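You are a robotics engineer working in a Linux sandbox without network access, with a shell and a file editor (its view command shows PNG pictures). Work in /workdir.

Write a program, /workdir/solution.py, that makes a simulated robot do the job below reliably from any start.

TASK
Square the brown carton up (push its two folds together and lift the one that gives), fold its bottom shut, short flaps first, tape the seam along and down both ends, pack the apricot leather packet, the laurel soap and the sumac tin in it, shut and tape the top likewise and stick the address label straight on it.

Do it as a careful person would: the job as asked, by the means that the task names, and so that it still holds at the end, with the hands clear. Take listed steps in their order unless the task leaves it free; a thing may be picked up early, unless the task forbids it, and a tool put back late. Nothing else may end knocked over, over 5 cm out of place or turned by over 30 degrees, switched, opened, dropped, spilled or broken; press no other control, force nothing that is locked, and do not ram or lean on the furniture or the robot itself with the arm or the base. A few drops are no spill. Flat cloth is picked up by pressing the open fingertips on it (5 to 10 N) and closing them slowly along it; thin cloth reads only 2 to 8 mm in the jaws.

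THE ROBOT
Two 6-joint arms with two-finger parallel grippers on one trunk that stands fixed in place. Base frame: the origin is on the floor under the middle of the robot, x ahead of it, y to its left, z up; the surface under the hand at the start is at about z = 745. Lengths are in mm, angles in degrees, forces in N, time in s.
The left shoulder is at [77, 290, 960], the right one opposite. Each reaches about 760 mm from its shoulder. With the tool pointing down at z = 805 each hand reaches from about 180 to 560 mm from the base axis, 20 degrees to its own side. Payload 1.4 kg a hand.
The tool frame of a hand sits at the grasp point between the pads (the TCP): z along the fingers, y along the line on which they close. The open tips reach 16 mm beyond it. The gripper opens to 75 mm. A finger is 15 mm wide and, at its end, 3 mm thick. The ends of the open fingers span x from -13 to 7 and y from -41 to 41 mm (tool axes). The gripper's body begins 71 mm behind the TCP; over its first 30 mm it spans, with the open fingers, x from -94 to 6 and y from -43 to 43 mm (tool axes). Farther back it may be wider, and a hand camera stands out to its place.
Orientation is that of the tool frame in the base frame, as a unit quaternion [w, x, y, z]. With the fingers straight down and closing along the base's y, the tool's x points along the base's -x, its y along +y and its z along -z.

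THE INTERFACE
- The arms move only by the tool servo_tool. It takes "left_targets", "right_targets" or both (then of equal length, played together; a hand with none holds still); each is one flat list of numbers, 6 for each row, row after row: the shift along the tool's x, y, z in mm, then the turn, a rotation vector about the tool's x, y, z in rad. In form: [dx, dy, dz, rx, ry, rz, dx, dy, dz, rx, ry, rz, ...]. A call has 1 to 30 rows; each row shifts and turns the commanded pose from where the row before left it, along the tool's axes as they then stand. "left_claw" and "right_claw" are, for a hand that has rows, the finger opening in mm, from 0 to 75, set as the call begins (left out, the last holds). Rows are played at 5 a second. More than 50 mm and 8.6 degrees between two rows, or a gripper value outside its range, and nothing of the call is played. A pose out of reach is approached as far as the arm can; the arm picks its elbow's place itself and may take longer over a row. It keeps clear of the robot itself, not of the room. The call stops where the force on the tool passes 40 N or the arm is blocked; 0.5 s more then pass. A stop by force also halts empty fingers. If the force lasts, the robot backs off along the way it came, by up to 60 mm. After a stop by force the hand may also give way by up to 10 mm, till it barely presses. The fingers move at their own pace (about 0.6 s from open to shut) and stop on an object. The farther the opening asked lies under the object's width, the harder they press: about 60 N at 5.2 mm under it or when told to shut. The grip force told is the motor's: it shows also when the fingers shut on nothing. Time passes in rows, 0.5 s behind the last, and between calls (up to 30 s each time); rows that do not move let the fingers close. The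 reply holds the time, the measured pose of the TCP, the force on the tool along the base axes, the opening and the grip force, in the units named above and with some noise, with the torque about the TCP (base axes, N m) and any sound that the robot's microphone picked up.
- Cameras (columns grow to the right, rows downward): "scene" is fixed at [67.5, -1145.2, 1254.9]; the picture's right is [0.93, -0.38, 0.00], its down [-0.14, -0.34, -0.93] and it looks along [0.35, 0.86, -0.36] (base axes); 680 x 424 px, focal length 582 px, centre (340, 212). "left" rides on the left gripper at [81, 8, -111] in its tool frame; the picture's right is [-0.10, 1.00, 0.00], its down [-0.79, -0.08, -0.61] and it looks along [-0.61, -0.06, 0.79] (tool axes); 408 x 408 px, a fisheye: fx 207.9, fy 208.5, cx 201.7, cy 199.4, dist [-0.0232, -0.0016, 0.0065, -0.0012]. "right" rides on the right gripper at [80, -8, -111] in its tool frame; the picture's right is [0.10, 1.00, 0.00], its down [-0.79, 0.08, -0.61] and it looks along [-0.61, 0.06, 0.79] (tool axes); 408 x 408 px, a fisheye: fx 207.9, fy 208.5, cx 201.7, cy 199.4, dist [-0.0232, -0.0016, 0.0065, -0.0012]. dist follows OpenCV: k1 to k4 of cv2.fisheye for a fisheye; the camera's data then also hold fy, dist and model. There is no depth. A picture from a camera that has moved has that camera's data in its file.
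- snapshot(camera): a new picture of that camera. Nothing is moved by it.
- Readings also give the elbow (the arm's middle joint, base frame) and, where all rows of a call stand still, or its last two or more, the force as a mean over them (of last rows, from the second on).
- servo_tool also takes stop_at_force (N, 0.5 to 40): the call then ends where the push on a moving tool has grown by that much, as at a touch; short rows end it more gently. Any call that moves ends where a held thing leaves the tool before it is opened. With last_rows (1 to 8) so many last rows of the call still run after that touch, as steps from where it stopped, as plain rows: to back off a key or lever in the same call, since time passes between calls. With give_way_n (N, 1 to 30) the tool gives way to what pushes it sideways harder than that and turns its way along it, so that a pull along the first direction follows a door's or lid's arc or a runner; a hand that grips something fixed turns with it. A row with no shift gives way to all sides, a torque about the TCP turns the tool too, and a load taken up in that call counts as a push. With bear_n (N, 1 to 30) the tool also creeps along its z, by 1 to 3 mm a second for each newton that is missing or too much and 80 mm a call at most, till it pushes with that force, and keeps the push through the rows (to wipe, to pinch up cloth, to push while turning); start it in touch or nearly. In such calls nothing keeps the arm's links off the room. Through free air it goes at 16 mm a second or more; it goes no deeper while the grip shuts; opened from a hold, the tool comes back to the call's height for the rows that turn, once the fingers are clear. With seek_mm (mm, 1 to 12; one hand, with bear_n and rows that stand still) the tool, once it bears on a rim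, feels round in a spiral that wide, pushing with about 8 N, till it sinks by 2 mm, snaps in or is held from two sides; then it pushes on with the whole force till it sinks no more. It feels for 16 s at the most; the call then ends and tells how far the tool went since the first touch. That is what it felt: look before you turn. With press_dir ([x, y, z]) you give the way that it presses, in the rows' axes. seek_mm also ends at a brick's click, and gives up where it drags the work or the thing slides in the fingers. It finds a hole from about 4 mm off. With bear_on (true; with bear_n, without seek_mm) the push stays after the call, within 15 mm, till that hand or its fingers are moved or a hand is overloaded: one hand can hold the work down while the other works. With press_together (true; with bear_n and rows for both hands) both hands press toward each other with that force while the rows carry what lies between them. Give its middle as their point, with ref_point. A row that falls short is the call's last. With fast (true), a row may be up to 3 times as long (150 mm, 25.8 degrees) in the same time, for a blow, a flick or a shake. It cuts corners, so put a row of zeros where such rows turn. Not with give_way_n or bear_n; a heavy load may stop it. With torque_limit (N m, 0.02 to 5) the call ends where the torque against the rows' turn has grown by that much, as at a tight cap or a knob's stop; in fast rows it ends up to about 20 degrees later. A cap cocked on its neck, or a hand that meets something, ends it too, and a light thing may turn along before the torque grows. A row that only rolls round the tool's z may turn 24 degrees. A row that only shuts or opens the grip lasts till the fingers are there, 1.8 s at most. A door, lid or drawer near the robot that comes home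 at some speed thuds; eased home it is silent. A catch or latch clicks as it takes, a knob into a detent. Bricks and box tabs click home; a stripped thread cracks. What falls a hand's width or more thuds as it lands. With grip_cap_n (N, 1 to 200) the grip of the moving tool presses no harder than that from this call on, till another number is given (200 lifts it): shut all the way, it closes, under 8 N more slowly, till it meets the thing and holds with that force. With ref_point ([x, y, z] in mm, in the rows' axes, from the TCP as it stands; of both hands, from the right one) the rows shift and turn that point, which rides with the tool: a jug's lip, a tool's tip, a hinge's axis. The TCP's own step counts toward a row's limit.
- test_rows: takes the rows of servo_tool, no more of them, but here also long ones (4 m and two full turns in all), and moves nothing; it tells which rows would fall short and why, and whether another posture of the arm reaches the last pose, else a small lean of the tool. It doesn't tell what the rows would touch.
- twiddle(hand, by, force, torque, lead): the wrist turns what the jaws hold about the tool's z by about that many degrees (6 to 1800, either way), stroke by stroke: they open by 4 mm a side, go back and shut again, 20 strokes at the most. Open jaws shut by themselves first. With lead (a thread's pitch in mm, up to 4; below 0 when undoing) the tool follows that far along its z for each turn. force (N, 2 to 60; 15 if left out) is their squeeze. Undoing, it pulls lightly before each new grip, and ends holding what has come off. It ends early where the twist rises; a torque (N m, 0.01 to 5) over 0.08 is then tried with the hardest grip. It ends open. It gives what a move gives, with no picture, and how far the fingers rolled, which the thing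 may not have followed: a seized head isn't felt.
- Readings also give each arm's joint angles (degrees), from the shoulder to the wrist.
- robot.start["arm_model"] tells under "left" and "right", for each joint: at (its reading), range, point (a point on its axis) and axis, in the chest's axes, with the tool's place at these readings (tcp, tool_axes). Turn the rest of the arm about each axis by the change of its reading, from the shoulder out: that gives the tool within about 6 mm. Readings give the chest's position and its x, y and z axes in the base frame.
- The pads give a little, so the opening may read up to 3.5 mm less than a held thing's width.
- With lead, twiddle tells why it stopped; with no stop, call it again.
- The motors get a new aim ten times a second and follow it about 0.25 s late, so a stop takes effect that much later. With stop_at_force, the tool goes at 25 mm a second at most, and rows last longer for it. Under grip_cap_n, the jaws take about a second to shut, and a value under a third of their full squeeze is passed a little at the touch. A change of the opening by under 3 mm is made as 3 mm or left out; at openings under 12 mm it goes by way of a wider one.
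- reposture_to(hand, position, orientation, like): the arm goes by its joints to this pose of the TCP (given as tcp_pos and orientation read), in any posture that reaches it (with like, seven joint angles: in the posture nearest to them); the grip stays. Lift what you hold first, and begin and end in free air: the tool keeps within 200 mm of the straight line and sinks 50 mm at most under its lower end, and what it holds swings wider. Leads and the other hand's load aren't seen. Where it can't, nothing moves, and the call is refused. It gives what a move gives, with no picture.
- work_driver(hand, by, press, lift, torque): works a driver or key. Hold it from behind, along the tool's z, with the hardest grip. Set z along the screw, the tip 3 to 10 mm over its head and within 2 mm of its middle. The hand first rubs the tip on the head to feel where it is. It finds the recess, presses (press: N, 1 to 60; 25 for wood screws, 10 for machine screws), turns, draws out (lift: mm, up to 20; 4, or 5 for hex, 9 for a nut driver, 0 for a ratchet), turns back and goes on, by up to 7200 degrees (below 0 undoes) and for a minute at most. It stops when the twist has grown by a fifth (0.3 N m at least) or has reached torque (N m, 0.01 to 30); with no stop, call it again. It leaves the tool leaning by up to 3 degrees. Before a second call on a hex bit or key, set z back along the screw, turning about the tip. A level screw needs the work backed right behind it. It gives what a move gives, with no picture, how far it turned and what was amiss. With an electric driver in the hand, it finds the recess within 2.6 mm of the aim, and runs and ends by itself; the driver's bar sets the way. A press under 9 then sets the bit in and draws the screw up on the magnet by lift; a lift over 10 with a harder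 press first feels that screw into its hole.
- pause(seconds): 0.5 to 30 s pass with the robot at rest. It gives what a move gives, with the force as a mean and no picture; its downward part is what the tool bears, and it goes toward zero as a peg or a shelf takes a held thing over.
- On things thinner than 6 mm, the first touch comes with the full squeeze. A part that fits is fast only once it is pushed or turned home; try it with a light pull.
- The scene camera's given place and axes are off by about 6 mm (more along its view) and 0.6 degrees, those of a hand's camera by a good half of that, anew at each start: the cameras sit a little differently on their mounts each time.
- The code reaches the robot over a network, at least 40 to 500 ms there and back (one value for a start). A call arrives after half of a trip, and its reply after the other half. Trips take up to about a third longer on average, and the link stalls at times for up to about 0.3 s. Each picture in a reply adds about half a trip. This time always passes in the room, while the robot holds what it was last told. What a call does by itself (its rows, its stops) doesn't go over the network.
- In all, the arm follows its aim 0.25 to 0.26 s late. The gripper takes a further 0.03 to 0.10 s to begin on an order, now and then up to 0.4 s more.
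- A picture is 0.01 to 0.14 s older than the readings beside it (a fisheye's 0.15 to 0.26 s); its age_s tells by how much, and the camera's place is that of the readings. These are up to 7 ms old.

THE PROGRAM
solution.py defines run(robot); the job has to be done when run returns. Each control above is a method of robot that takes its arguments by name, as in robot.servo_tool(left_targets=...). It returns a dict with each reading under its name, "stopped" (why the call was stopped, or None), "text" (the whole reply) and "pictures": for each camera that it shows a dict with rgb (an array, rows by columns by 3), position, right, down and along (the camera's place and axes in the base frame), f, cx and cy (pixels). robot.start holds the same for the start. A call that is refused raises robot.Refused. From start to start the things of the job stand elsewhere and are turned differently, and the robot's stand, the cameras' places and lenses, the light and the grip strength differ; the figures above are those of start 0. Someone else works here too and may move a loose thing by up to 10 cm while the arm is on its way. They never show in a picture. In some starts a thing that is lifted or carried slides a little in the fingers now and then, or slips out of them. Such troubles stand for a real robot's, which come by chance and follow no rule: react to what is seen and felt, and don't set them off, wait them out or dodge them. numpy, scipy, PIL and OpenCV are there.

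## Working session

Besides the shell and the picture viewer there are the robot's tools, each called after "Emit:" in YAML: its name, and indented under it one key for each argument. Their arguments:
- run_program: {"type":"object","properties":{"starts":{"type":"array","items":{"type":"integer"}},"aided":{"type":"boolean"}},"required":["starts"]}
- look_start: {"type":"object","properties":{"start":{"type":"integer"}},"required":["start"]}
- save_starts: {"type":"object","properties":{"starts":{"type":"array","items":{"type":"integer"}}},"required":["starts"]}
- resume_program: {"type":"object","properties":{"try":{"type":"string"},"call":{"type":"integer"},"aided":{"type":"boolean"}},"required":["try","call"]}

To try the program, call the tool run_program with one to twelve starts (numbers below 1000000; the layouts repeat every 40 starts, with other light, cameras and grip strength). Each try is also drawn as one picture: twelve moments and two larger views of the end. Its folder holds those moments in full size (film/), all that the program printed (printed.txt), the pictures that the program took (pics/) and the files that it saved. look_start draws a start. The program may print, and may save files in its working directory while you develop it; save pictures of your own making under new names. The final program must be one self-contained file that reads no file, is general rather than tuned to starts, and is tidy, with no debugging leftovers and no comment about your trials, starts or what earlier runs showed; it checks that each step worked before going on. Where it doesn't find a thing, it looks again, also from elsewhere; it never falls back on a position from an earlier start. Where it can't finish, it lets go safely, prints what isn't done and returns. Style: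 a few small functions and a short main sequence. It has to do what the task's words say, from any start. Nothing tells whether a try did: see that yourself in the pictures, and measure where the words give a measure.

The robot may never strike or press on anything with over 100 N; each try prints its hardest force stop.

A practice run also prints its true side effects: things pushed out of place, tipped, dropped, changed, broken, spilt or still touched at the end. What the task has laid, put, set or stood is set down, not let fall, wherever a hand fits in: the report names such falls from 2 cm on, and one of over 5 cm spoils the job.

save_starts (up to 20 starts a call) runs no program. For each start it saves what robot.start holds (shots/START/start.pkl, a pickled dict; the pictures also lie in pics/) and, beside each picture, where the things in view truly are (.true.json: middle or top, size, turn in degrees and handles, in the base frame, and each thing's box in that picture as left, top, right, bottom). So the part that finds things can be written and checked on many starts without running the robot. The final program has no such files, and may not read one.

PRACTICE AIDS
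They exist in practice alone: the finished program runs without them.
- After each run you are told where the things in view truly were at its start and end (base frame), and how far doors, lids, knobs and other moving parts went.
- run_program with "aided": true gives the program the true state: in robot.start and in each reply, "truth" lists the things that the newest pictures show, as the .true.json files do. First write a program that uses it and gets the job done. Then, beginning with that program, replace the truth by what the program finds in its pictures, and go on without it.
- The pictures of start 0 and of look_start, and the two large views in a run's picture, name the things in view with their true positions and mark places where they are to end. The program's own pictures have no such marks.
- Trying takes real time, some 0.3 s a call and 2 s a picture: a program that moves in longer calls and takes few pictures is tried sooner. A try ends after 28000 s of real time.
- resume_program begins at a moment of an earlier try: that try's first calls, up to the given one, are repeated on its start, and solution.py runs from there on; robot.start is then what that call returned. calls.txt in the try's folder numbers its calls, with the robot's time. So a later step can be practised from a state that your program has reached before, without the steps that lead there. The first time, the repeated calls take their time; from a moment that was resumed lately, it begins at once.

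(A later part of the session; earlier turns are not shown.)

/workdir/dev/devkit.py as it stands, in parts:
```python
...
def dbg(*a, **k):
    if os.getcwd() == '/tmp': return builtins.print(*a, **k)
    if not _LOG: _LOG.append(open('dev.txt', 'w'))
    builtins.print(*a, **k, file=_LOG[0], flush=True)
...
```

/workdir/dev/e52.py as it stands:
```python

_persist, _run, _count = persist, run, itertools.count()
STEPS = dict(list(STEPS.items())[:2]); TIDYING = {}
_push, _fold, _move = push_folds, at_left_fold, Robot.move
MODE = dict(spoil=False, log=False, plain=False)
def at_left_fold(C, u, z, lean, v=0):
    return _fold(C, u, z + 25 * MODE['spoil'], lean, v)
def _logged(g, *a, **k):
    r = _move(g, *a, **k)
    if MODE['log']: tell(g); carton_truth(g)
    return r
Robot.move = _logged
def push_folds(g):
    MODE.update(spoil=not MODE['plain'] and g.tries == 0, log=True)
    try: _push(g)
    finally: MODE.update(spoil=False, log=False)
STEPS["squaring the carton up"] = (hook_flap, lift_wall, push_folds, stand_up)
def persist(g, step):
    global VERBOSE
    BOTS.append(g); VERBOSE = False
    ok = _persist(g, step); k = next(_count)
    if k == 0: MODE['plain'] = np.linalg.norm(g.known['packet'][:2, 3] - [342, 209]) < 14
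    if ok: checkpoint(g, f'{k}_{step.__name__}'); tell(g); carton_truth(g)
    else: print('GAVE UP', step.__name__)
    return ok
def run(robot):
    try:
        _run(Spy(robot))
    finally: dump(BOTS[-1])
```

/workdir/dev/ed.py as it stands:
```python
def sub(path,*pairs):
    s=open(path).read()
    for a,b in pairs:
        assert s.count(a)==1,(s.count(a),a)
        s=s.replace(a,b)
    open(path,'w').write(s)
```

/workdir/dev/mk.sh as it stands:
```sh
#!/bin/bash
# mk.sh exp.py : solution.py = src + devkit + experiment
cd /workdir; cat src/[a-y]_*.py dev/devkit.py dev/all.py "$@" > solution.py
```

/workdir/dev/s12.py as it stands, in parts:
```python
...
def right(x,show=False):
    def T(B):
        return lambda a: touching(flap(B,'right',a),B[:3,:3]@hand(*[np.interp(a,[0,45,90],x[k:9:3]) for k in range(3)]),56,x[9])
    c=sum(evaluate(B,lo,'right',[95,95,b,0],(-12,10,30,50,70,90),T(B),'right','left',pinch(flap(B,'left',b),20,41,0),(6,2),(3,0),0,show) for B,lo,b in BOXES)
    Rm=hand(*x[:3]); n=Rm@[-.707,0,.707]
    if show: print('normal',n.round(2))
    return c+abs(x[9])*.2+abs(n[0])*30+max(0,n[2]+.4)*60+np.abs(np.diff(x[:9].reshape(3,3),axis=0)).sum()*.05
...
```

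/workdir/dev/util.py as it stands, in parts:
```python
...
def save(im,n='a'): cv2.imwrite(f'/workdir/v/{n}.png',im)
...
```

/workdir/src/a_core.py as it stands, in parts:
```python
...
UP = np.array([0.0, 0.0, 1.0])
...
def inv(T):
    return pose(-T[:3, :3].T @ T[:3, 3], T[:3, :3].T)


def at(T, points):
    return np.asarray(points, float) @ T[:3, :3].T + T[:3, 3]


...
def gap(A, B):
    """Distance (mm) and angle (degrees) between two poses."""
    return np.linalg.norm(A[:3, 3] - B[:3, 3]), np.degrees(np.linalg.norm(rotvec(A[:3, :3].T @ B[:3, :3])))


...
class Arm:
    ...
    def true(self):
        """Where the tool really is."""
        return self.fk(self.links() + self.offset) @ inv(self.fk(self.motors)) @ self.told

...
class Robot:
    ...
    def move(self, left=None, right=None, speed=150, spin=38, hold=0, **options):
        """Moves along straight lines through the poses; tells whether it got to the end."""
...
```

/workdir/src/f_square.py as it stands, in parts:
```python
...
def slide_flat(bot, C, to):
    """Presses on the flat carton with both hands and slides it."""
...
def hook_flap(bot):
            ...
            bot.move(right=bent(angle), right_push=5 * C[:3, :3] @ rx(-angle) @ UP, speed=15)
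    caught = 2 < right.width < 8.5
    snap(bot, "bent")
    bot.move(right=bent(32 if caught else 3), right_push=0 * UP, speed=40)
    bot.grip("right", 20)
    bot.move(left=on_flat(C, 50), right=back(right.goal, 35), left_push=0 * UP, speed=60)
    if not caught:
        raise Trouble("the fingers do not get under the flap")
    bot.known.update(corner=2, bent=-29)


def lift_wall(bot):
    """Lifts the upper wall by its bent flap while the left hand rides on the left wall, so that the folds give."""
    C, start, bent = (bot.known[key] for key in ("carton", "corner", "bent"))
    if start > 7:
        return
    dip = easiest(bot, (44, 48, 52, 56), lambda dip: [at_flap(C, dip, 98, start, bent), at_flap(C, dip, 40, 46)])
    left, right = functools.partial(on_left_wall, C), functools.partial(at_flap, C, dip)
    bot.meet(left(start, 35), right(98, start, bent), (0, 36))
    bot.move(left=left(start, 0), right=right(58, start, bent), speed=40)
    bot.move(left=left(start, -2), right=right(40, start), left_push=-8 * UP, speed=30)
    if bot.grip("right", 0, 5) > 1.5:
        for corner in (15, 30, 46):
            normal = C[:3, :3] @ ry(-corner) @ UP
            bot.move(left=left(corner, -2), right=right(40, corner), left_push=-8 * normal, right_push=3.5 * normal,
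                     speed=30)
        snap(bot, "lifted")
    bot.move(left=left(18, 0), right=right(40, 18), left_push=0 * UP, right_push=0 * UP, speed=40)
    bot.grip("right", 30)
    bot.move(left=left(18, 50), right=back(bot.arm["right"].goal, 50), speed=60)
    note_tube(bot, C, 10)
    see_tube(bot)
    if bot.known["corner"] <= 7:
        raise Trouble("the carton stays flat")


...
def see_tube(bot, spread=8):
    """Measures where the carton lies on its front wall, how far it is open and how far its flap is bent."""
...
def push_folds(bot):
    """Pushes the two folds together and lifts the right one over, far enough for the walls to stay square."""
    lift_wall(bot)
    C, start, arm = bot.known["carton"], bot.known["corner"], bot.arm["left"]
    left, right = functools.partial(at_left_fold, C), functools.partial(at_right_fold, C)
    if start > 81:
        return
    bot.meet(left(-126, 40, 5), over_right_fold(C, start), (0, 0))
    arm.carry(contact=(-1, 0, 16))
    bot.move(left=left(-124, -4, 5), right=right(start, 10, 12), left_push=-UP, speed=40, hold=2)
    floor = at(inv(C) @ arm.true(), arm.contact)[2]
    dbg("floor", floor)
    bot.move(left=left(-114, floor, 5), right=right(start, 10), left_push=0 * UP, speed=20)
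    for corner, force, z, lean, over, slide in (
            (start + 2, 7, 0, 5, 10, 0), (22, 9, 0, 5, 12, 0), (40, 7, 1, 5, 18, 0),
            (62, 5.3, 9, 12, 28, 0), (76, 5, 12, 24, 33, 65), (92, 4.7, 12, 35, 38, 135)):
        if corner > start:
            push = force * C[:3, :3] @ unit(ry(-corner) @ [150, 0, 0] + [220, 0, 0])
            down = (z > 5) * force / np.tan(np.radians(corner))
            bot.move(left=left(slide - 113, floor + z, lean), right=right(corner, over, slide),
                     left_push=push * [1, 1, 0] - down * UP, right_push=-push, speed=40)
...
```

```bash
cd /workdir; cp dev/final_099.py solution.py; sed -n '/checkpoint 3_/,$p' runs/101_start1191/dev.txt | cut -c1-150 | awk '/^     /{printf " ||%s", substr($0,5,60); next}{printf "\n%s",$0}' | head -36; for s in 1191 31 14 26; do echo; echo == $s; grep "^tube\|guess\|TROUBLE\|floor" runs/101_start$s/dev.txt | cut -c1-70 | tr '\n' ';'; done
```

```text
checkpoint 3_hook_flap at call 89
89  l [463. -22. 809.] e[ 3.  1. -0.] a0 P[ 0.4 -0.6 -1.4] w50 r [ 319. -113.  823.] e[-0.  2. -2.] a0 P[-3.4 -2.9  3.9] w20 || Bb-27 C[464  21 747]y-80t0
100 lifted l [391. 121. 779.] e[ 1. -2.  3.] a1 P[ 1.2 -6.  -8. ] w0 r [362. -74. 889.] e[ -2. -11. -11.] a4 P[-0.8  4.4  4.3] w3 || B147 Bb-43 C[465  21 753]y-82t3 L33 R33
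tube 0.468 [451.9  29.3] -78 [  9.8 -25.7]
checkpoint 4_lift_wall at call 107
107  l [361.   0. 940.] e[-1. -0. -0.] a0 P[0.1 0.3 0.1] w0 r [ 338. -143.  934.] e[-1. -0. -1.] a0 P[-0.1 -0.2  0.7] w30 || B170 Bb-27 C[466  19 747]y-80t0 L10 R10
109  l [423. 154. 825.] e[-0.  0. -0.] a0 P[ 0.  -0.   0.2] w0 r [ 338. -144.  934.] e[-1. -0. -1.] a0 P[0.1 0.1 0.2] w0
111  l [425. 153. 762.] e[-2.  2. -4.] a1 P[-0.1  0.   0.4] w0 r [ 511. -240.  774.] e[-1. -0. -1.] a0 P[-0.1  0.1  0.3] w0 || Rt1
floor 17.384898319277728
112  l [429. 142. 786.] e[-1.  1. -1.] a0 P[-0.3  0.   0.9] w0 r [ 507. -229.  772.] e[-2. -1. -3.] a0 P[-0.4  0.2  1.5] w0 || C[466  20 747]y-80t0
113  l [448. 101. 799.] e[ 18. -39.  12.] a9 P[-0.2 -0.5  0.5] w0 r [ 507. -215.  777.] e[-2. 12. -3.] a2 P[-1.1  4.8 -0.7] w0 || B169 C[465  29 747]y-80t0 L11 R11
114  l [453.  85. 806.] e[ 23. -55.  18.] a12 P[-0.1 -0.   0.5] w0 r [ 509. -207.  804.] e[ 1. 13. -2.] a3 P[-1.7  6.6 -1.3] w0 || B159 C[466  29 747]y-79t0 L21 R21
115  l [450.  96. 804.] e[ 21. -44.  15.] a10 P[ 0.2  0.  -1.1] w0 r [ 503. -188.  843.] e[-0. 10. -4.] a2 P[-1.3  4.9 -1.5] w0 || B142 C[466  28 747]y-79t0 L38 R38 label[378 342 825]y-15t0
116  l [440. 117. 804.] e[ 10. -23.   8.] a5 P[ 0.2 -1.  -2.1] w0 r [ 495. -150.  878.] e[ 0.  4. -5.] a1 P[-1.5  4.2 -0.8] w0 || B122 C[466  27 747]y-79t0 L58 R58
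117  l [446.  55. 807.] e[  4. -21.   8.] a4 P[-0.   0.4  1. ] w0 r [ 497. -167.  884.] e[ -3.  18. -13.] a4 P[-0.4  1.2 -0.6] w0 || B164 C[464  25 747]y-81t0 L16 R16 Rt0
118  l [462. -12. 813.] e[  6. -20.  13.] a5 P[-0.2  0.6  0.9] w0 r [ 501. -192.  885.] e[ -6.  21. -16.] a5 P[0.3 0.1 0.3] w0
119  l [458.   4. 801.] e[ 2. -4.  2.] a1 P[ 0.1  0.4 -0.4] w0 r [ 485. -183.  859.] e[-20.  20. -42.] a9 P[ 0.1 -0.  -0.7] w0
120  l [426. 163. 960.] e[ 1.  1. -0.] a0 P[ 0.3 -0.7 -1.4] w0 r [ 485. -183.  860.] e[-20.  20. -41.] a9 P[ 0.1 -0.1 -0.8] w0
121  l [422. 168. 976.] e[2. 1. 2.] a0 P[ 0.4 -1.  -2.1] w0 r [ 478. -154.  853.] e[-20.  14. -40.] a8 P[ 0.4 -0.3 -0.4] w0
122  l [422. 168. 976.] e[2. 1. 2.] a0 P[ 0.4 -1.  -2.1] w0 r [ 472. -116.  832.] e[-16.   7. -35.] a7 P[-0.1 -0.   0. ] w0
123  l [422. 168. 976.] e[2. 1. 2.] a0 P[ 0.4 -1.  -2.1] w0 r [469. -93. 802.] e[-13.  -1. -29.] a5 P[-0.4  0.6  0.8] w0 || B166 C[464  26 747]y-80t0 L14 R14
125 over l [422. 168. 976.] e[2. 1. 2.] a0 P[ 0.4 -1.  -2.1] w0 r [469. -93. 802.] e[-13.  -1. -29.] a5 P[-0.4  0.6  0.8] w0
126  l [422. 168. 976.] e[2. 1. 2.] a0 P[ 0.4 -1.  -2.1] w0 r [ 508. -218.  903.] e[0. 0. 1.] a0 P[ 0.2  0.1 -0.1] w0 || aflet[ 754 -203  878]y-93t0
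127  l [422. 168. 976.] e[2. 1. 2.] a0 P[ 0.4 -1.1 -2.2] w0 r [ 516. -247.  931.] e[ 2.  1. -0.] a0 P[ 0.5 -0.3 -0.8] w0
tube 0.258 [470.  -77.8] -79 [ 93.2 -10.8]
  guess 92 0.355 [626.7 -85.6] [ 93.6 -30.5]
  guess 10 0.486 [448.3  34.2] [ 14.1 -25.6]
TROUBLE push_folds: the carton is not square
['push_folds', 'push_folds']
132 trouble l [348.   3. 996.] e[-1. -0. -0.] a0 P[ 0.3 -0.  -0.5] w0 r [ 361. -167.  996.] e[-2. -1. -1.] a0 P[-0.2 -0.1  1.1] w0
tube 0.491 [448.3  36.4] -79 [ 14.3 -25.6]
148  l [422. 160. 744.] e[-2.  2. -0.] a1 P[ 0.3 -0.3 -1.6] w0 r [ 506. -230.  789.] e[ 0.  1. -1.] a0 P[-0.2 -0.1  0.4] w0
floor -4.167640070632364
149  l [423. 153. 744.] e[-3.  5.  0.] a1 P[ 0.3 -0.8 -0.7] w0 r [ 504. -219.  789.] e[-0. -0. -1.] a1 P[ 0.5  0.  -0.6] w0
150  l [427. 146. 744.] e[ 1. -1.  0.] a0 P[ 1.6 -6.8 -0.8] w0 r [ 504. -213.  796.] e[0. 4. 1.] a1 P[-0.5  6.1 -2.7] w0 || B163 C[465  26 747]y-81t0 L17 R17

== 1191
tube 0.468 [451.9  29.3] -78 [  9.8 -25.7];floor 17.384898319277728;tube 0.258 [470.  -77.8] -79 [ 93.2 -10.8];  guess 92 0.355 [626.7 -85.6] [ 93.6 -30.5];  guess 10 0.486 [448.3  34.2] [ 14.1 -25.6];TROUBLE push_folds: the carton is not square;tube 0.491 [448.3  36.4] -79 [ 14.3 -25.6];floor -4.167640070632364;tube 0.484 [474.4 -77.7] -78 [ 91.8 -26.3];TROUBLE Done.;
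== 31
tube 0.435 [453.3  26.3] -82 [ 12.9 -26.9];floor 18.439704579198988;tube 0.264 [465.3 -76.4] -87 [ 94.  -30.8];  guess 92 0.31 [417.6 -32. ] [ 91.2 -29.1];  guess 10 0.477 [463.4 -28.3] [ 14.4 -26.8];TROUBLE push_folds: the carton is not square;tube 0.442 [462.7 -28. ] -87 [ 15.2 -26.8];floor -5.004416189375949;tube 0.443 [ 476.1 -134.2] -90 [ 93.1 -27.1];TROUBLE Done.;
== 14
tube 0.44 [480.  -29.6] -88 [ 15.6 -28.7];floor 15.285158695620062;tube 0.309 [ 487.5 -124.3] -87 [ 90.3 -22.1];  guess 92 0.299 [ 525.9 -123.4] [ 89.8 -34.2];  guess 10 0.479 [480.7  19.5] [ 13.3 -28.1];TROUBLE push_folds: the carton is not square;tube 0.463 [481.4  21.8] -88 [ 13.8 -27.6];floor 29.088713887414873;tube 0.268 [481.4 -89.1] -83 [ 93.6 -32. ];  guess 92 0.284 [568.9   1. ] [ 93.8 -37.4];  guess 10 0.51 [472.3  27. ] [  8.6 -27.8];TROUBLE push_folds: the carton is not square;tube 0.494 [473.4  27.2] -87 [  9.1 -27.3];floor 31.640690557044692;tube 0.267 [481.2 -78. ] -87 [ 84.7 -26.7];  guess 92 0.271 [ 579.3 -152.8] [ 93.  -30.9];  guess 10 0.471 [479.3   6.2] [ 14.1 -27.9];TROUBLE push_folds: the carton is not square;tube 0.451 [479.4   6.4] -90 [ 14.2 -26.9];floor 0.9873617881724144;tube 0.484 [ 479.9 -108.7] -87 [ 91.5 -30.1];TROUBLE Done.;
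== 26
tube 0.49 [439.7  -7. ] -70 [ 15.5 -25.6];floor 18.51100720080627;tube 0.26 [ 474.8 -113.3] -70 [ 93.1 -35.2];  guess 92 0.273 [550.   33.8] [ 90.5 -32.5];  guess 10 0.474 [435.1   2.1] [ 13.6 -25.3];TROUBLE push_folds: the carton is not square;tube 0.47 [434.5   1.9] -72 [ 13.3 -25.5];floor -0.3404443085485145;tube 0.458 [ 471.8 -101.5] -72 [ 91.5 -27.2];TROUBLE Done.;
```

```bash
cd /workdir; sed -n '/^def slide_flat/,/^def easiest/p' src/f_square.py; sed -n '/^148/,/over/p' runs/101_start1191/dev.txt | cut -c1-150 | awk '/^     /{printf " ||%s", substr($0,5,60); next}{printf "\n%s",$0}' | head -11; python3 - <<'E'
from PIL import Image
o=Image.new('RGB',(1500,560))
for i,k in enumerate(['07_260s','08_319s']): o.paste(Image.open(f'runs/100_start1191/film/{k}.png').crop((170,130,470,354)).resize((750,560),Image.BICUBIC),(i*750,0))
o.save('v/a.png')
E
```

```text
def slide_flat(bot, C, to):
    """Presses on the flat carton with both hands and slides it."""
    def hands(T, z):
        places = zip(SIDES, at(T, [[-30, 0, z], [190, 0, z]]), at(C, [[-30, 0, z], [190, 0, z]]))
        return {side: tip(p, hand(bot.arm[side].bearing(first) / 2, max(15, tilt_for(side, p))), x=4)
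                for side, p, first in places}

    bot.meet(**hands(C, 50), claws=(50, 50))
    bot.move(**hands(C, 11), speed=60)
    bot.move(**hands(C, 11), left_push=-4 * UP, right_push=-4 * UP, hold=1)
    ways = {side: hands(to, 0)[side][:3, 3] - T[:3, 3] for side, T in hands(C, 0).items()}
    drag = {side + "_push": 1.6 * way / max(np.linalg.norm(way), 15) - 4 * UP for side, way in ways.items()}
    bot.move(**hands(blend(C, to, 0.15), 11), **drag, speed=30)
    beyond = shifted(to, 12 * unit(sum(ways.values())))
    bot.move(**hands(beyond, 11), speed=40, hold=2)
    bot.move(**hands(beyond, 11), left_push=0 * UP, right_push=0 * UP, hold=1)
    bot.move(**hands(beyond, 60), left_claw=0, right_claw=0)
    note(bot, "carton", to)


def lay_out(bot):
    """Slides the flat carton to where both hands can work on it."""
    bot.meet(REST, REST, (0, 0))
    C = see_flat(bot)
    to = roomy_place(bot, C)
    for _ in range(4):
        now = handiness(bot, C)
        if now > min(handiness(bot, to) - 5, 10) or now > 1 and gap(C, to)[0] < 15:
            break
        slide_flat(bot, C, to)
        C = see_flat(bot)
    return C


def easiest(bot, angles, poses):

148  l [422. 160. 744.] e[-2.  2. -0.] a1 P[ 0.3 -0.3 -1.6] w0 r [ 506. -230.  789.] e[ 0.  1. -1.] a0 P[-0.2 -0.1  0.4] w0
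floor -4.167640070632364
149  l [423. 153. 744.] e[-3.  5.  0.] a1 P[ 0.3 -0.8 -0.7] w0 r [ 504. -219.  789.] e[-0. -0. -1.] a1 P[ 0.5  0.  -0.6] w0
150  l [427. 146. 744.] e[ 1. -1.  0.] a0 P[ 1.6 -6.8 -0.8] w0 r [ 504. -213.  796.] e[0. 4. 1.] a1 P[-0.5  6.1 -2.7] w0 || B163 C[465  26 747]y-81t0 L17 R17
151  l [427. 146. 745.] e[ 1. -2.  1.] a0 P[ 2.1 -8.7 -1.5] w0 r [ 504. -208.  811.] e[2. 5. 2.] a1 P[-1.   7.8 -3. ] w0 || B157 C[465  26 747]y-80t0 L23 R23
152  l [427. 147. 744.] e[ 1. -1. -1.] a0 P[ 1.4 -6.6 -0.4] w0 r [ 500. -183.  852.] e[2. 7. 3.] a1 P[-0.8  5.5 -3.3] w0 || B138 C[466  25 747]y-80t0 L42 R42
153  l [423. 146. 745.] e[-3. -1. -8.] a1 P[ 0.2 -3.4  1.4] w0 r [ 492. -139.  887.] e[2. 8. 1.] a2 P[-1.   3.6 -2.5] w0 || B117 C[464  25 747]y-79t0 L63 R63
154  l [434.  87. 747.] e[-5.  3. -9.] a1 P[ 0.9 -4.1  0.2] w0 r [ 496. -171.  899.] e[ 0.  8. -1.] a2 P[-1.2  3.1 -1.7] w0 || B104 C[473 -35 749]y-80t1 L76 R76
155  l [450.  12. 754.] e[-3. -3. -2.] a1 P[ 0.6 -2.3  1.8] w0 r [ 505. -195.  904.] e[ 3. 11. -1.] a3 P[-0.7  1.9 -2.5] w0 || B83 C[ 488 -109  753]y-79t3 L97 R97
156  l [451.  17. 750.] e[-2.  2. -7.] a1 P[-0.5  0.7  1.3] w0 r [ 502. -180.  902.] e[ 2. 16. -2.] a4 P[-0.2  0.7 -7.7] w0 || B79 C[ 489 -110  747]y-79t0 L101 R101
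```

View /workdir/v/a.png

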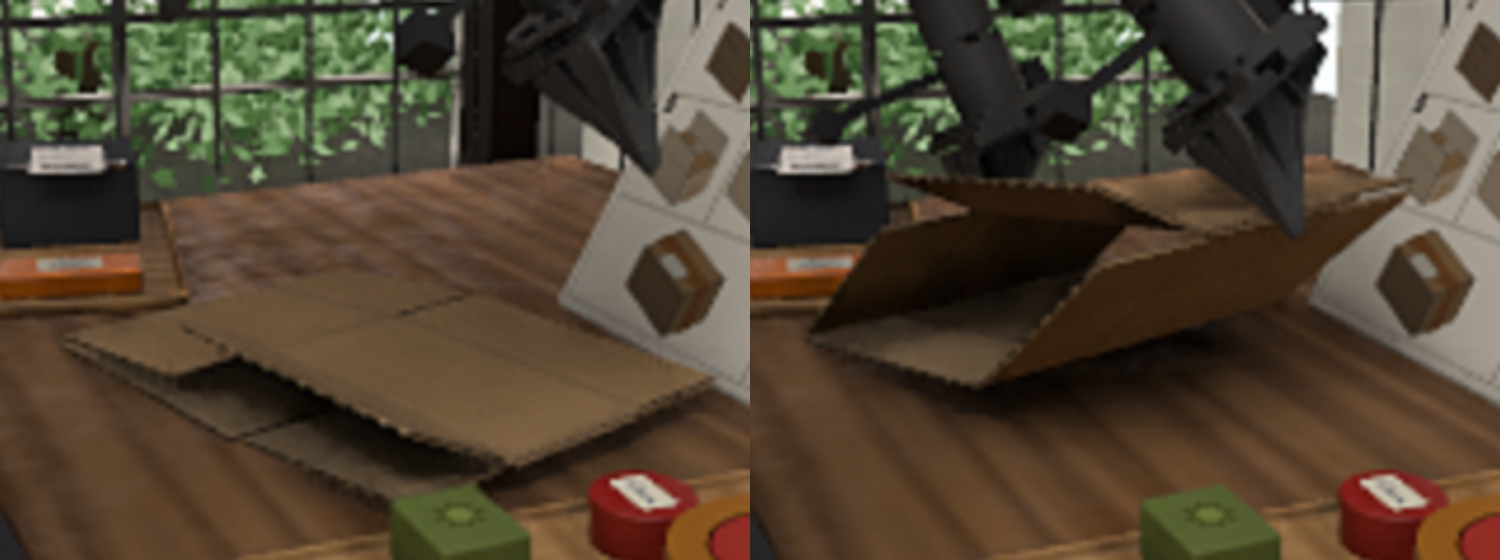

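```bash
cd /workdir; grep -h "^floor" runs/089_*/dev.txt runs/09[013457]_*/dev.txt | awk '{printf "%.1f\n",$2}' | sort -n | tr '\n' ' '; cd dev; python3 - <<'E'
from ed import sub
sub('../src/f_square.py',
('''    bot.known.update(corner=2, bent=-29)
''','''    bot.known.update(corner=2, bent=-29, laid=C)
'''),
('''    lift_wall(bot)
    C, start, arm =''','''    if bot.tries and bot.known["corner"] < 25 and gap(bot.known["carton"], bot.known["laid"])[0] > 20:
        slide_flat(bot, bot.known["carton"], bot.known["laid"])
        see_tube(bot, 12)
    lift_wall(bot)
    C, start, arm ='''),
('''    bot.move(left=left(-124, -4, 5), right=right(start, 10, 12), left_push=-UP, speed=40, hold=2)
    floor = at(inv(C) @ arm.true(), arm.contact)[2]
    dbg("floor", floor)
''','''    for z in (-4, -9, -14):
        bot.move(left=left(-124, z, 5), right=right(start, 10, 12), left_push=-UP, speed=40, hold=2)
        floor = at(inv(C) @ arm.true(), arm.contact)[2]
        dbg("floor", floor)
        if floor > z + 1:
            break
'''))
sub('e52.py',
("z + 25 * MODE['spoil']","z + MODE['spoil']"),
("spoil=not MODE['plain'] and g.tries == 0","spoil=5 if MODE['plain'] else 35 * (g.tries == 0)"),
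("< 14","< 45"))
E
grep -n '"laid"\|laid=' ../src/*.py | cut -c1-100; cd ..; dev/mk.sh dev/e52.py; python3 -c "import solution"
```

```text
-3.7 -1.1 -1.0 -0.7 -0.7 -0.6 -0.5 -0.5 -0.3 -0.2 -0.2 -0.2 -0.0 -0.0 -0.0 0.1 0.1 0.1 0.2 0.3 0.3 0.6 0.6 0.6 0.7 0.7 0.8 0.8 0.9 1.0 1.0 1.0 1.0 1.0 1.1 1.1 1.1 1.2 1.3 1.3 1.4 1.5 1.5 1.5 1.5 1.6 1.6 1.9 1.9 1.9 1.9 2.0 2.0 2.0 2.0 2.0 2.1 2.2 2.2 2.3 2.4 2.5 2.6 2.6 2.6 2.6 2.6 2.7 2.7 2.7 2.8 2.9 2.9 3.0 3.1 3.1 3.1 3.1 3.3 3.3 3.6 3.6 3.9 ../src/f_square.py:151:    bot.known.update(corner=2, bent=-29, laid=C)
../src/f_square.py:213:    if bot.tries and bot.known["corner"] < 25 and gap(bot.known["carton"], bo
../src/f_square.py:214:        slide_flat(bot, bot.known["carton"], bot.known["laid"])
```

Emit:
run_program:
  starts: [1191,31,14,15,22]
  aided: true

```text
start 1191: the program ran to its end; ended at 608 s after 294 calls; force stops 0; side effects: none; picture: runs/102_start1191/film.png
truly, at the start (base frame, mm): apricot leather packet middle [342.0, 209.0, 760.0], turned -15.0 degrees; brown carton inside top [407.0, -6.0, 823.0], turned -97.0 degrees; laurel soap middle [383.0, -315.0, 766.0], turned -93.0 degrees; sumac tin middle [482.0, -325.0, 763.0], turned -97.0 degrees; address label middle [379.0, 342.0, 825.0], turned -15.0 degrees; brown carton back bottom flap middle [346.0, -150.0, 756.0], turned to 0.0 degrees (shut 90.0, open 0.0); brown carton right bottom flap middle [346.0, -185.0, 749.0], turned to -0.0 degrees (shut 90.0, open 0.0); brown carton back wall middle [439.0, -161.0, 756.0], turned to 178.0 degrees (shut 90.0, open 0.0); brown carton left bottom flap middle [371.0, 34.0, 753.0], turned to 0.0 degrees (shut 90.0, open 0.0); brown carton right wall middle [435.0,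 -196.0, 749.0], turned to 2.0 degrees (shut 90.0, open 0.0); label tray middle [367.0, 300.0, 751.0], turned -15.0 degrees; brown carton front bottom flap middle [363.0, -1.0, 747.0], turned to 0.0 degrees (shut 90.0, open 0.0); label feeder middle [387.0, 373.0, 787.0], turned -15.0 degrees; brown carton left wall middle [461.0, 23.0, 753.0], turned to 2.0 degrees (shut 90.0, open 0.0); brown carton back top flap middle [532.0, -171.0, 756.0], turned to 0.0 degrees (shut 90.0, open 0.0); brown carton right top flap middle [524.0, -206.0, 749.0], turned to -0.0 degrees (shut 90.0, open 0.0)
truly, at the end (base frame, mm): brown carton middle [412.0, -156.0, 876.0], turned 11.0 degrees; apricot leather packet middle [342.0, 210.0, 760.0], turned -15.0 degrees; brown carton inside top [397.0, -80.0, 926.0], turned 11.0 degrees; laurel soap middle [383.0, -315.0, 766.0], turned -93.0 degrees; sumac tin middle [482.0, -325.0, 763.0], turned -97.0 degrees; address label middle [378.0, 343.0, 825.0], turned -15.0 degrees; label feeder middle [387.0, 375.0, 787.0], turned -15.0 degrees; brown carton front bottom flap middle [412.0, -155.0, 970.0], turned to 0.1 degrees (shut 90.0, open 0.0); red tape gun middle [430.0, -449.0, 779.0], turned -7.0 degrees; tape gun tray middle [437.0, -405.0, 751.0], turned -97.0 degrees; label tray middle [367.0, 301.0, 751.0], turned -15.0 degrees; balcony door left sash middle [589.0, 541.0, 1107.0], slid to 0.0 (shut 0.0, open 600.0); brown carton left bottom flap middle [289.0, -102.0, 966.0], turned to 0.1 degrees (shut 90.0, open 0.0); brown carton front top flap middle [412.0, -155.0, 783.0], turned to 1.0 degrees (shut 90.0, open 0.0); brown carton left wall middle [289.0, -102.0, 876.0], turned to 88.9 degrees (shut 90.0, open 0.0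); brown carton right bottom flap middle [508.0, -58.0, 966.0], turned to 0.2 degrees (shut 90.0, open 0.0)
truly, parts that move: brown carton back bottom flap turns from 90 (shut) to 0 (open) degrees: 0 at the start, -58.3 to 0 on the way, -27.7 at the end; brown carton right bottom flap turns from 90 (shut) to 0 (open) degrees: -0 at the start, -0.1 to 8 on the way, 0.2 at the end; brown carton back wall turns from 90 (shut) to 0 (open) degrees: 178 at the start, 45 to 178 on the way, 91.1 at the end; brown carton left bottom flap turns from 90 (shut) to 0 (open) degrees: 0 at the start, 0 to 0.1 on the way, 0.1 at the end; brown carton right wall turns from 90 (shut) to 0 (open) degrees: 2 at the start, 2 to 135 on the way, 88.9 at the end; brown carton front bottom flap turns from 90 (shut) to 0 (open) degrees: 0 at the start, 0 to 0.1 on the way, 0.1 at the end; brown carton left wall turns from 90 (shut) to 0 (open) degrees: 2 at the start, 2 to 135 on the way, 88.9 at the end; brown carton back top flap turns from 90 (shut) to 0 (open) degrees: 0 at the start, -0.9 to 0 on the way, -0.7 at the end
133 push_folds: the carton is not square
205 push_folds: the carton is not square
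294 Done.

start 31: the program ran to its end; ended at 318 s after 162 calls; force stops 0; side effects: none; picture: runs/102_start31/film.png
truly, at the start (base frame, mm): apricot leather packet middle [342.0, 209.0, 760.0], turned -15.0 degrees; brown carton inside top [407.0, -6.0, 823.0], turned -97.0 degrees; laurel soap middle [383.0, -315.0, 766.0], turned -93.0 degrees; sumac tin middle [482.0, -325.0, 763.0], turned -97.0 degrees; address label middle [379.0, 342.0, 825.0], turned -15.0 degrees; brown carton back bottom flap middle [346.0, -150.0, 756.0], turned to 0.0 degrees (shut 90.0, open 0.0); brown carton left bottom flap middle [371.0, 34.0, 753.0], turned to 0.0 degrees (shut 90.0, open 0.0); brown carton back wall middle [439.0, -161.0, 756.0], turned to 178.0 degrees (shut 90.0, open 0.0); brown carton front bottom flap middle [363.0, -1.0, 747.0], turned to 0.0 degrees (shut 90.0, open 0.0); brown carton left wall middle [461.0, 23.0, 753.0], turned to 2.0 degrees (shut 90.0, open 0.0); label tray middle [367.0, 300.0, 751.0], turned -15.0 degrees; brown carton back top flap middle [532.0, -171.0, 756.0], turned to 0.0 degrees (shut 90.0, open 0.0); label feeder middle [387.0, 373.0, 787.0], turned -15.0 degrees; tape gun tray middle [437.0, -405.0, 751.0], turned -97.0 degrees; brown carton left top flap middle [550.0, 13.0, 753.0], turned to 0.0 degrees (shut 90.0, open 0.0); red tape gun middle [430.0, -449.0, 779.0], turned -7.0 degrees
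truly, at the end (base frame, mm): brown carton middle [411.0, -159.0, 876.0], turned 11.0 degrees; apricot leather packet middle [342.0, 209.0, 760.0], turned -15.0 degrees; brown carton inside top [396.0, -84.0, 926.0], turned 11.0 degrees; laurel soap middle [383.0, -315.0, 766.0], turned -93.0 degrees; sumac tin middle [482.0, -325.0, 763.0], turned -97.0 degrees; address label middle [379.0, 342.0, 825.0], turned -15.0 degrees; label feeder middle [387.0, 373.0, 787.0], turned -15.0 degrees; brown carton front bottom flap middle [411.0, -159.0, 970.0], turned to 0.0 degrees (shut 90.0, open 0.0); red tape gun middle [430.0, -449.0, 779.0], turned -7.0 degrees; tape gun tray middle [437.0, -405.0, 751.0], turned -97.0 degrees; label tray middle [367.0, 300.0, 751.0], turned -15.0 degrees; balcony door left sash middle [589.0, 541.0, 1107.0], slid to 0.0 (shut 0.0, open 600.0); brown carton left bottom flap middle [287.0, -105.0, 966.0], turned to 0.0 degrees (shut 90.0, open 0.0); brown carton front top flap middle [410.0, -159.0, 783.0], turned to 0.9 degrees (shut 90.0, open 0.0); brown carton left wall middle [287.0, -105.0, 876.0], turned to 89.2 degrees (shut 90.0, open 0.0); brown carton right bottom flap middle [506.0, -62.0, 966.0], turned to -0.0 degrees (shut 90.0, open 0.0)
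truly, parts that move: brown carton back bottom flap turns from 90 (shut) to 0 (open) degrees: 0 at the start, -60.2 to 0 on the way, -28.5 at the end; brown carton left bottom flap turns from 90 (shut) to 0 (open) degrees: 0 at the start, 0 to 0 on the way, 0 at the end; brown carton back wall turns from 90 (shut) to 0 (open) degrees: 178 at the start, 45 to 178 on the way, 90.8 at the end; brown carton front bottom flap turns from 90 (shut) to 0 (open) degrees: 0 at the start, 0 to 0 on the way, 0 at the end; brown carton left wall turns from 90 (shut) to 0 (open) degrees: 2 at the start, 2 to 135 on the way, 89.2 at the end; brown carton back top flap turns from 90 (shut) to 0 (open) degrees: 0 at the start, -0.5 to 0 on the way, -0.5 at the end; brown carton left top flap turns from 90 (shut) to 0 (open) degrees: 0 at the start, 0 to 0.4 on the way, 0.4 at the end; brown carton front top flap turns from 90 (shut) to 0 (open) degrees: 0 at the start, 0 to 0.9 on the way, 0.9 at the end
162 Done.

start 14: the program ran to its end; ended at 555 s after 215 calls; force stops 0; side effects: none; picture: runs/102_start14/film.png
truly, at the start (base frame, mm): apricot leather packet middle [402.0, 390.0, 760.0], turned -170.0 degrees; brown carton inside top [446.0, -24.0, 823.0], turned -90.0 degrees; laurel soap middle [360.0, -362.0, 766.0], turned -90.0 degrees; sumac tin middle [460.0, -366.0, 763.0], turned -94.0 degrees; address label middle [427.0, 255.0, 825.0], turned -170.0 degrees; brown carton back bottom flap middle [402.0, -174.0, 756.0], turned to 0.0 degrees (shut 90.0, open 0.0); brown carton right bottom flap middle [406.0, -209.0, 749.0], turned to -0.0 degrees (shut 90.0, open 0.0); brown carton left bottom flap middle [406.0, 11.0, 753.0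], turned to 0.0 degrees (shut 90.0, open 0.0); label feeder middle [433.0, 222.0, 787.0], turned -170.0 degrees; brown carton front bottom flap middle [402.0, -24.0, 747.0], turned to 0.0 degrees (shut 90.0, open 0.0); brown carton back wall middle [496.0, -173.0, 756.0], turned to 178.0 degrees (shut 90.0, open 0.0); brown carton right wall middle [496.0, -209.0, 749.0], turned to 2.0 degrees (shut 90.0, open 0.0); brown carton left wall middle [495.0, 12.0, 753.0], turned to 2.0 degrees (shut 90.0, open 0.0); label tray middle [420.0, 297.0, 751.0], turned -170.0 degrees; brown carton back top flap middle [590.0, -173.0, 756.0], turned to 0.0 degrees (shut 90.0, open 0.0); brown carton right top flap middle [586.0, -208.0, 749.0], turned to -0.0 degrees (shut 90.0, open 0.0)
truly, at the end (base frame, mm): brown carton middle [417.0, -141.0, 876.0], turned 13.0 degrees; apricot leather packet middle [402.0, 390.0, 760.0], turned -170.0 degrees; brown carton inside top [399.0, -66.0, 926.0], turned 13.0 degrees; laurel soap middle [360.0, -362.0, 766.0], turned -90.0 degrees; sumac tin middle [460.0, -366.0, 763.0], turned -94.0 degrees; address label middle [427.0, 255.0, 825.0], turned -170.0 degrees; brown carton front bottom flap middle [417.0, -140.0, 970.0], turned to 0.0 degrees (shut 90.0, open 0.0); red tape gun middle [416.0, -493.0, 779.0], turned -4.0 degrees; label tray middle [420.0, 297.0, 751.0], turned -170.0 degrees; tape gun tray middle [420.0, -449.0, 751.0], turned -94.0 degrees; label feeder middle [433.0, 222.0, 787.0], turned -170.0 degrees; brown carton left bottom flap middle [291.0, -91.0, 966.0], turned to 0.9 degrees (shut 90.0, open 0.0); balcony door left sash middle [589.0, 541.0, 1107.0], slid to 0.0 (shut 0.0, open 600.0); brown carton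 front top flap middle [417.0, -140.0, 783.0], turned to 0.7 degrees (shut 90.0, open 0.0); brown carton left wall middle [291.0, -92.0, 876.0], turned to 89.5 degrees (shut 90.0, open 0.0); brown carton right bottom flap middle [508.0, -40.0, 966.0], turned to -0.0 degrees (shut 90.0, open 0.0)
truly, parts that move: brown carton back bottom flap turns from 90 (shut) to 0 (open) degrees: 0 at the start, -61.9 to 0.3 on the way, -30.8 at the end; brown carton right bottom flap turns from 90 (shut) to 0 (open) degrees: -0 at the start, -0 to -0 on the way, -0 at the end; brown carton left bottom flap turns from 90 (shut) to 0 (open) degrees: 0 at the start, 0 to 0.9 on the way, 0.9 at the end; brown carton front bottom flap turns from 90 (shut) to 0 (open) degrees: 0 at the start, 0 to 0 on the way, 0 at the end; brown carton back wall turns from 90 (shut) to 0 (open) degrees: 178 at the start, 45 to 178 on the way, 90.5 at the end; brown carton right wall turns from 90 (shut) to 0 (open) degrees: 2 at the start, 2 to 135 on the way, 89.5 at the end; brown carton left wall turns from 90 (shut) to 0 (open) degrees: 2 at the start, 2 to 135 on the way, 89.5 at the end; brown carton back top flap turns from 90 (shut) to 0 (open) degrees: 0 at the start, -0.1 to 0 on the way, -0.1 at the end
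118 push_folds: the carton is not square
215 Done.

start 15: the program ran to its end; ended at 558 s after 228 calls; force stops 0; side effects: none; picture: runs/102_start15/film.png
truly, at the start (base frame, mm): apricot leather packet middle [491.0, 377.0, 760.0], turned 176.0 degrees; brown carton inside top [393.0, -41.0, 823.0], turned -96.0 degrees; laurel soap middle [388.0, -364.0, 766.0], turned -92.0 degrees; sumac tin middle [487.0, -372.0, 763.0], turned -96.0 degrees; address label middle [481.0, 239.0, 825.0], turned 176.0 degrees; brown carton back bottom flap middle [333.0, -185.0, 756.0], turned to 0.0 degrees (shut 90.0, open 0.0); brown carton left bottom flap middle [357.0, -2.0, 753.0], turned to 0.0 degrees (shut 90.0, open 0.0); brown carton back wall middle [426.0, -196.0, 756.0], turned to 178.0 degrees (shut 90.0, open 0.0); label feeder middle [479.0, 206.0, 787.0], turned 176.0 degrees; brown carton front bottom flap middle [350.0, -36.0, 747.0], turned to 0.0 degrees (shut 90.0, open 0.0); brown carton left wall middle [447.0, -12.0, 753.0], turned to 2.0 degrees (shut 90.0, open 0.0); brown carton back top flap middle [519.0, -206.0, 756.0], turned to 0.0 degrees (shut 90.0, open 0.0); label tray middle [484.0, 282.0, 751.0], turned 176.0 degrees; brown carton left top flap middle [536.0, -22.0, 753.0], turned to 0.0 degrees (shut 90.0, open 0.0); brown carton front top flap middle [536.0, -57.0, 747.0], turned to 0.0 degrees (shut 90.0, open 0.0); tape gun tray middle [444.0, -453.0, 751.0], turned -96.0 degrees
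truly, at the end (base frame, mm): brown carton middle [405.0, -132.0, 876.0], turned 15.0 degrees; apricot leather packet middle [491.0, 377.0, 760.0], turned 176.0 degrees; brown carton inside top [386.0, -58.0, 926.0], turned 15.0 degrees; laurel soap middle [388.0, -364.0, 766.0], turned -92.0 degrees; sumac tin middle [487.0, -372.0, 763.0], turned -96.0 degrees; address label middle [481.0, 239.0, 825.0], turned 176.0 degrees; brown carton front bottom flap middle [405.0, -132.0, 970.0], turned to 0.0 degrees (shut 90.0, open 0.0); red tape gun middle [438.0, -497.0, 779.0], turned -6.0 degrees; tape gun tray middle [444.0, -453.0, 751.0], turned -96.0 degrees; brown carton left bottom flap middle [278.0, -85.0, 966.0], turned to 0.0 degrees (shut 90.0, open 0.0); label tray middle [484.0, 282.0, 751.0], turned 176.0 degrees; balcony door left sash middle [589.0, 541.0, 1107.0], slid to 0.0 (shut 0.0, open 600.0); label feeder middle [479.0, 206.0, 787.0], turned 176.0 degrees; brown carton front top flap middle [405.0, -132.0, 783.0], turned to 0.5 degrees (shut 90.0, open 0.0); brown carton left wall middle [278.0, -85.0, 876.0], turned to 89.3 degrees (shut 90.0, open 0.0); brown carton back bottom flap middle [363.0, 36.0, 965.0], turned to -30.2 degrees (shut 90.0, open 0.0)
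truly, parts that move: brown carton back bottom flap turns from 90 (shut) to 0 (open) degrees: 0 at the start, -61.4 to 0.1 on the way, -30.2 at the end; brown carton left bottom flap turns from 90 (shut) to 0 (open) degrees: 0 at the start, 0 to 0 on the way, 0 at the end; brown carton back wall turns from 90 (shut) to 0 (open) degrees: 178 at the start, 45 to 178 on the way, 90.7 at the end; brown carton front bottom flap turns from 90 (shut) to 0 (open) degrees: 0 at the start, 0 to 0 on the way, 0 at the end; brown carton left wall turns from 90 (shut) to 0 (open) degrees: 2 at the start, 2 to 135 on the way, 89.3 at the end; brown carton back top flap turns from 90 (shut) to 0 (open) degrees: 0 at the start, -0.2 to 0 on the way, -0.2 at the end; brown carton left top flap turns from 90 (shut) to 0 (open) degrees: 0 at the start, 0 to 0 on the way, -0 at the end; brown carton front top flap turns from 90 (shut) to 0 (open) degrees: 0 at the start, 0 to 0.5 on the way, 0.5 at the end
131 push_folds: the carton is not square
228 Done.

start 22: the program ran to its end; ended at 475 s after 232 calls; force stops 0; side effects: none; picture: runs/102_start22/film.png
truly, at the start (base frame, mm): apricot leather packet middle [494.0, 357.0, 760.0], turned 135.0 degrees; brown carton inside top [423.0, -32.0, 823.0], turned -96.0 degrees; laurel soap middle [380.0, -350.0, 766.0], turned -95.0 degrees; sumac tin middle [479.0, -363.0, 763.0], turned -99.0 degrees; address label middle [395.0, 260.0, 825.0], turned 135.0 degrees; brown carton back bottom flap middle [363.0, -176.0, 756.0], turned to 0.0 degrees (shut 90.0, open 0.0); brown carton left bottom flap middle [387.0, 7.0, 753.0], turned to 0.0 degrees (shut 90.0, open 0.0); label feeder middle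 [372.0, 237.0, 787.0], turned 135.0 degrees; brown carton front bottom flap middle [379.0, -27.0, 747.0], turned to 0.0 degrees (shut 90.0, open 0.0); brown carton back wall middle [456.0, -186.0, 756.0], turned to 178.0 degrees (shut 90.0, open 0.0); brown carton left wall middle [476.0, -3.0, 753.0], turned to 2.0 degrees (shut 90.0, open 0.0); brown carton back top flap middle [549.0, -197.0, 756.0], turned to 0.0 degrees (shut 90.0, open 0.0); label tray middle [426.0, 290.0, 751.0], turned 135.0 degrees; brown carton left top flap middle [566.0, -12.0, 753.0], turned to 0.0 degrees (shut 90.0, open 0.0); brown carton front top flap middle [566.0, -48.0, 747.0], turned to 0.0 degrees (shut 90.0, open 0.0); tape gun tray middle [432.0, -442.0, 751.0], turned -99.0 degrees
truly, at the end (base frame, mm): brown carton middle [404.0, -152.0, 876.0], turned 12.0 degrees; apricot leather packet middle [494.0, 357.0, 760.0], turned 135.0 degrees; brown carton inside top [388.0, -77.0, 926.0], turned 12.0 degrees; laurel soap middle [380.0, -350.0, 766.0], turned -95.0 degrees; sumac tin middle [479.0, -363.0, 763.0], turned -99.0 degrees; address label middle [395.0, 260.0, 825.0], turned 135.0 degrees; brown carton front bottom flap middle [404.0, -152.0, 970.0], turned to 0.1 degrees (shut 90.0, open 0.0); label feeder middle [372.0, 237.0, 787.0], turned 135.0 degrees; red tape gun middle [423.0, -486.0, 779.0], turned -9.0 degrees; label tray middle [426.0, 290.0, 751.0], turned 135.0 degrees; tape gun tray middle [432.0, -442.0, 751.0], turned -99.0 degrees; brown carton left bottom flap middle [279.0, -100.0, 966.0], turned to 0.2 degrees (shut 90.0, open 0.0); balcony door left sash middle [589.0, 541.0, 1107.0], slid to 0.0 (shut 0.0, open 600.0); brown carton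 front top flap middle [404.0, -151.0, 783.0], turned to 0.7 degrees (shut 90.0, open 0.0); brown carton left wall middle [279.0, -100.0, 876.0], turned to 89.3 degrees (shut 90.0, open 0.0); brown carton right bottom flap middle [498.0, -53.0, 966.0], turned to -0.1 degrees (shut 90.0, open 0.0)
truly, parts that move: brown carton back bottom flap turns from 90 (shut) to 0 (open) degrees: 0 at the start, -59.9 to 0.1 on the way, -28.3 at the end; brown carton left bottom flap turns from 90 (shut) to 0 (open) degrees: 0 at the start, 0 to 1.4 on the way, 0.2 at the end; brown carton front bottom flap turns from 90 (shut) to 0 (open) degrees: 0 at the start, 0 to 0.1 on the way, 0.1 at the end; brown carton back wall turns from 90 (shut) to 0 (open) degrees: 178 at the start, 45 to 178 on the way, 90.7 at the end; brown carton left wall turns from 90 (shut) to 0 (open) degrees: 2 at the start, 2 to 135 on the way, 89.3 at the end; brown carton back top flap turns from 90 (shut) to 0 (open) degrees: 0 at the start, -0.1 to 0 on the way, -0.1 at the end; brown carton left top flap turns from 90 (shut) to 0 (open) degrees: 0 at the start, -0.2 to 0 on the way, 0 at the end; brown carton front top flap turns from 90 (shut) to 0 (open) degrees: 0 at the start, 0 to 0.7 on the way, 0.7 at the end
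131 push_folds: the carton is not square
232 Done.
```

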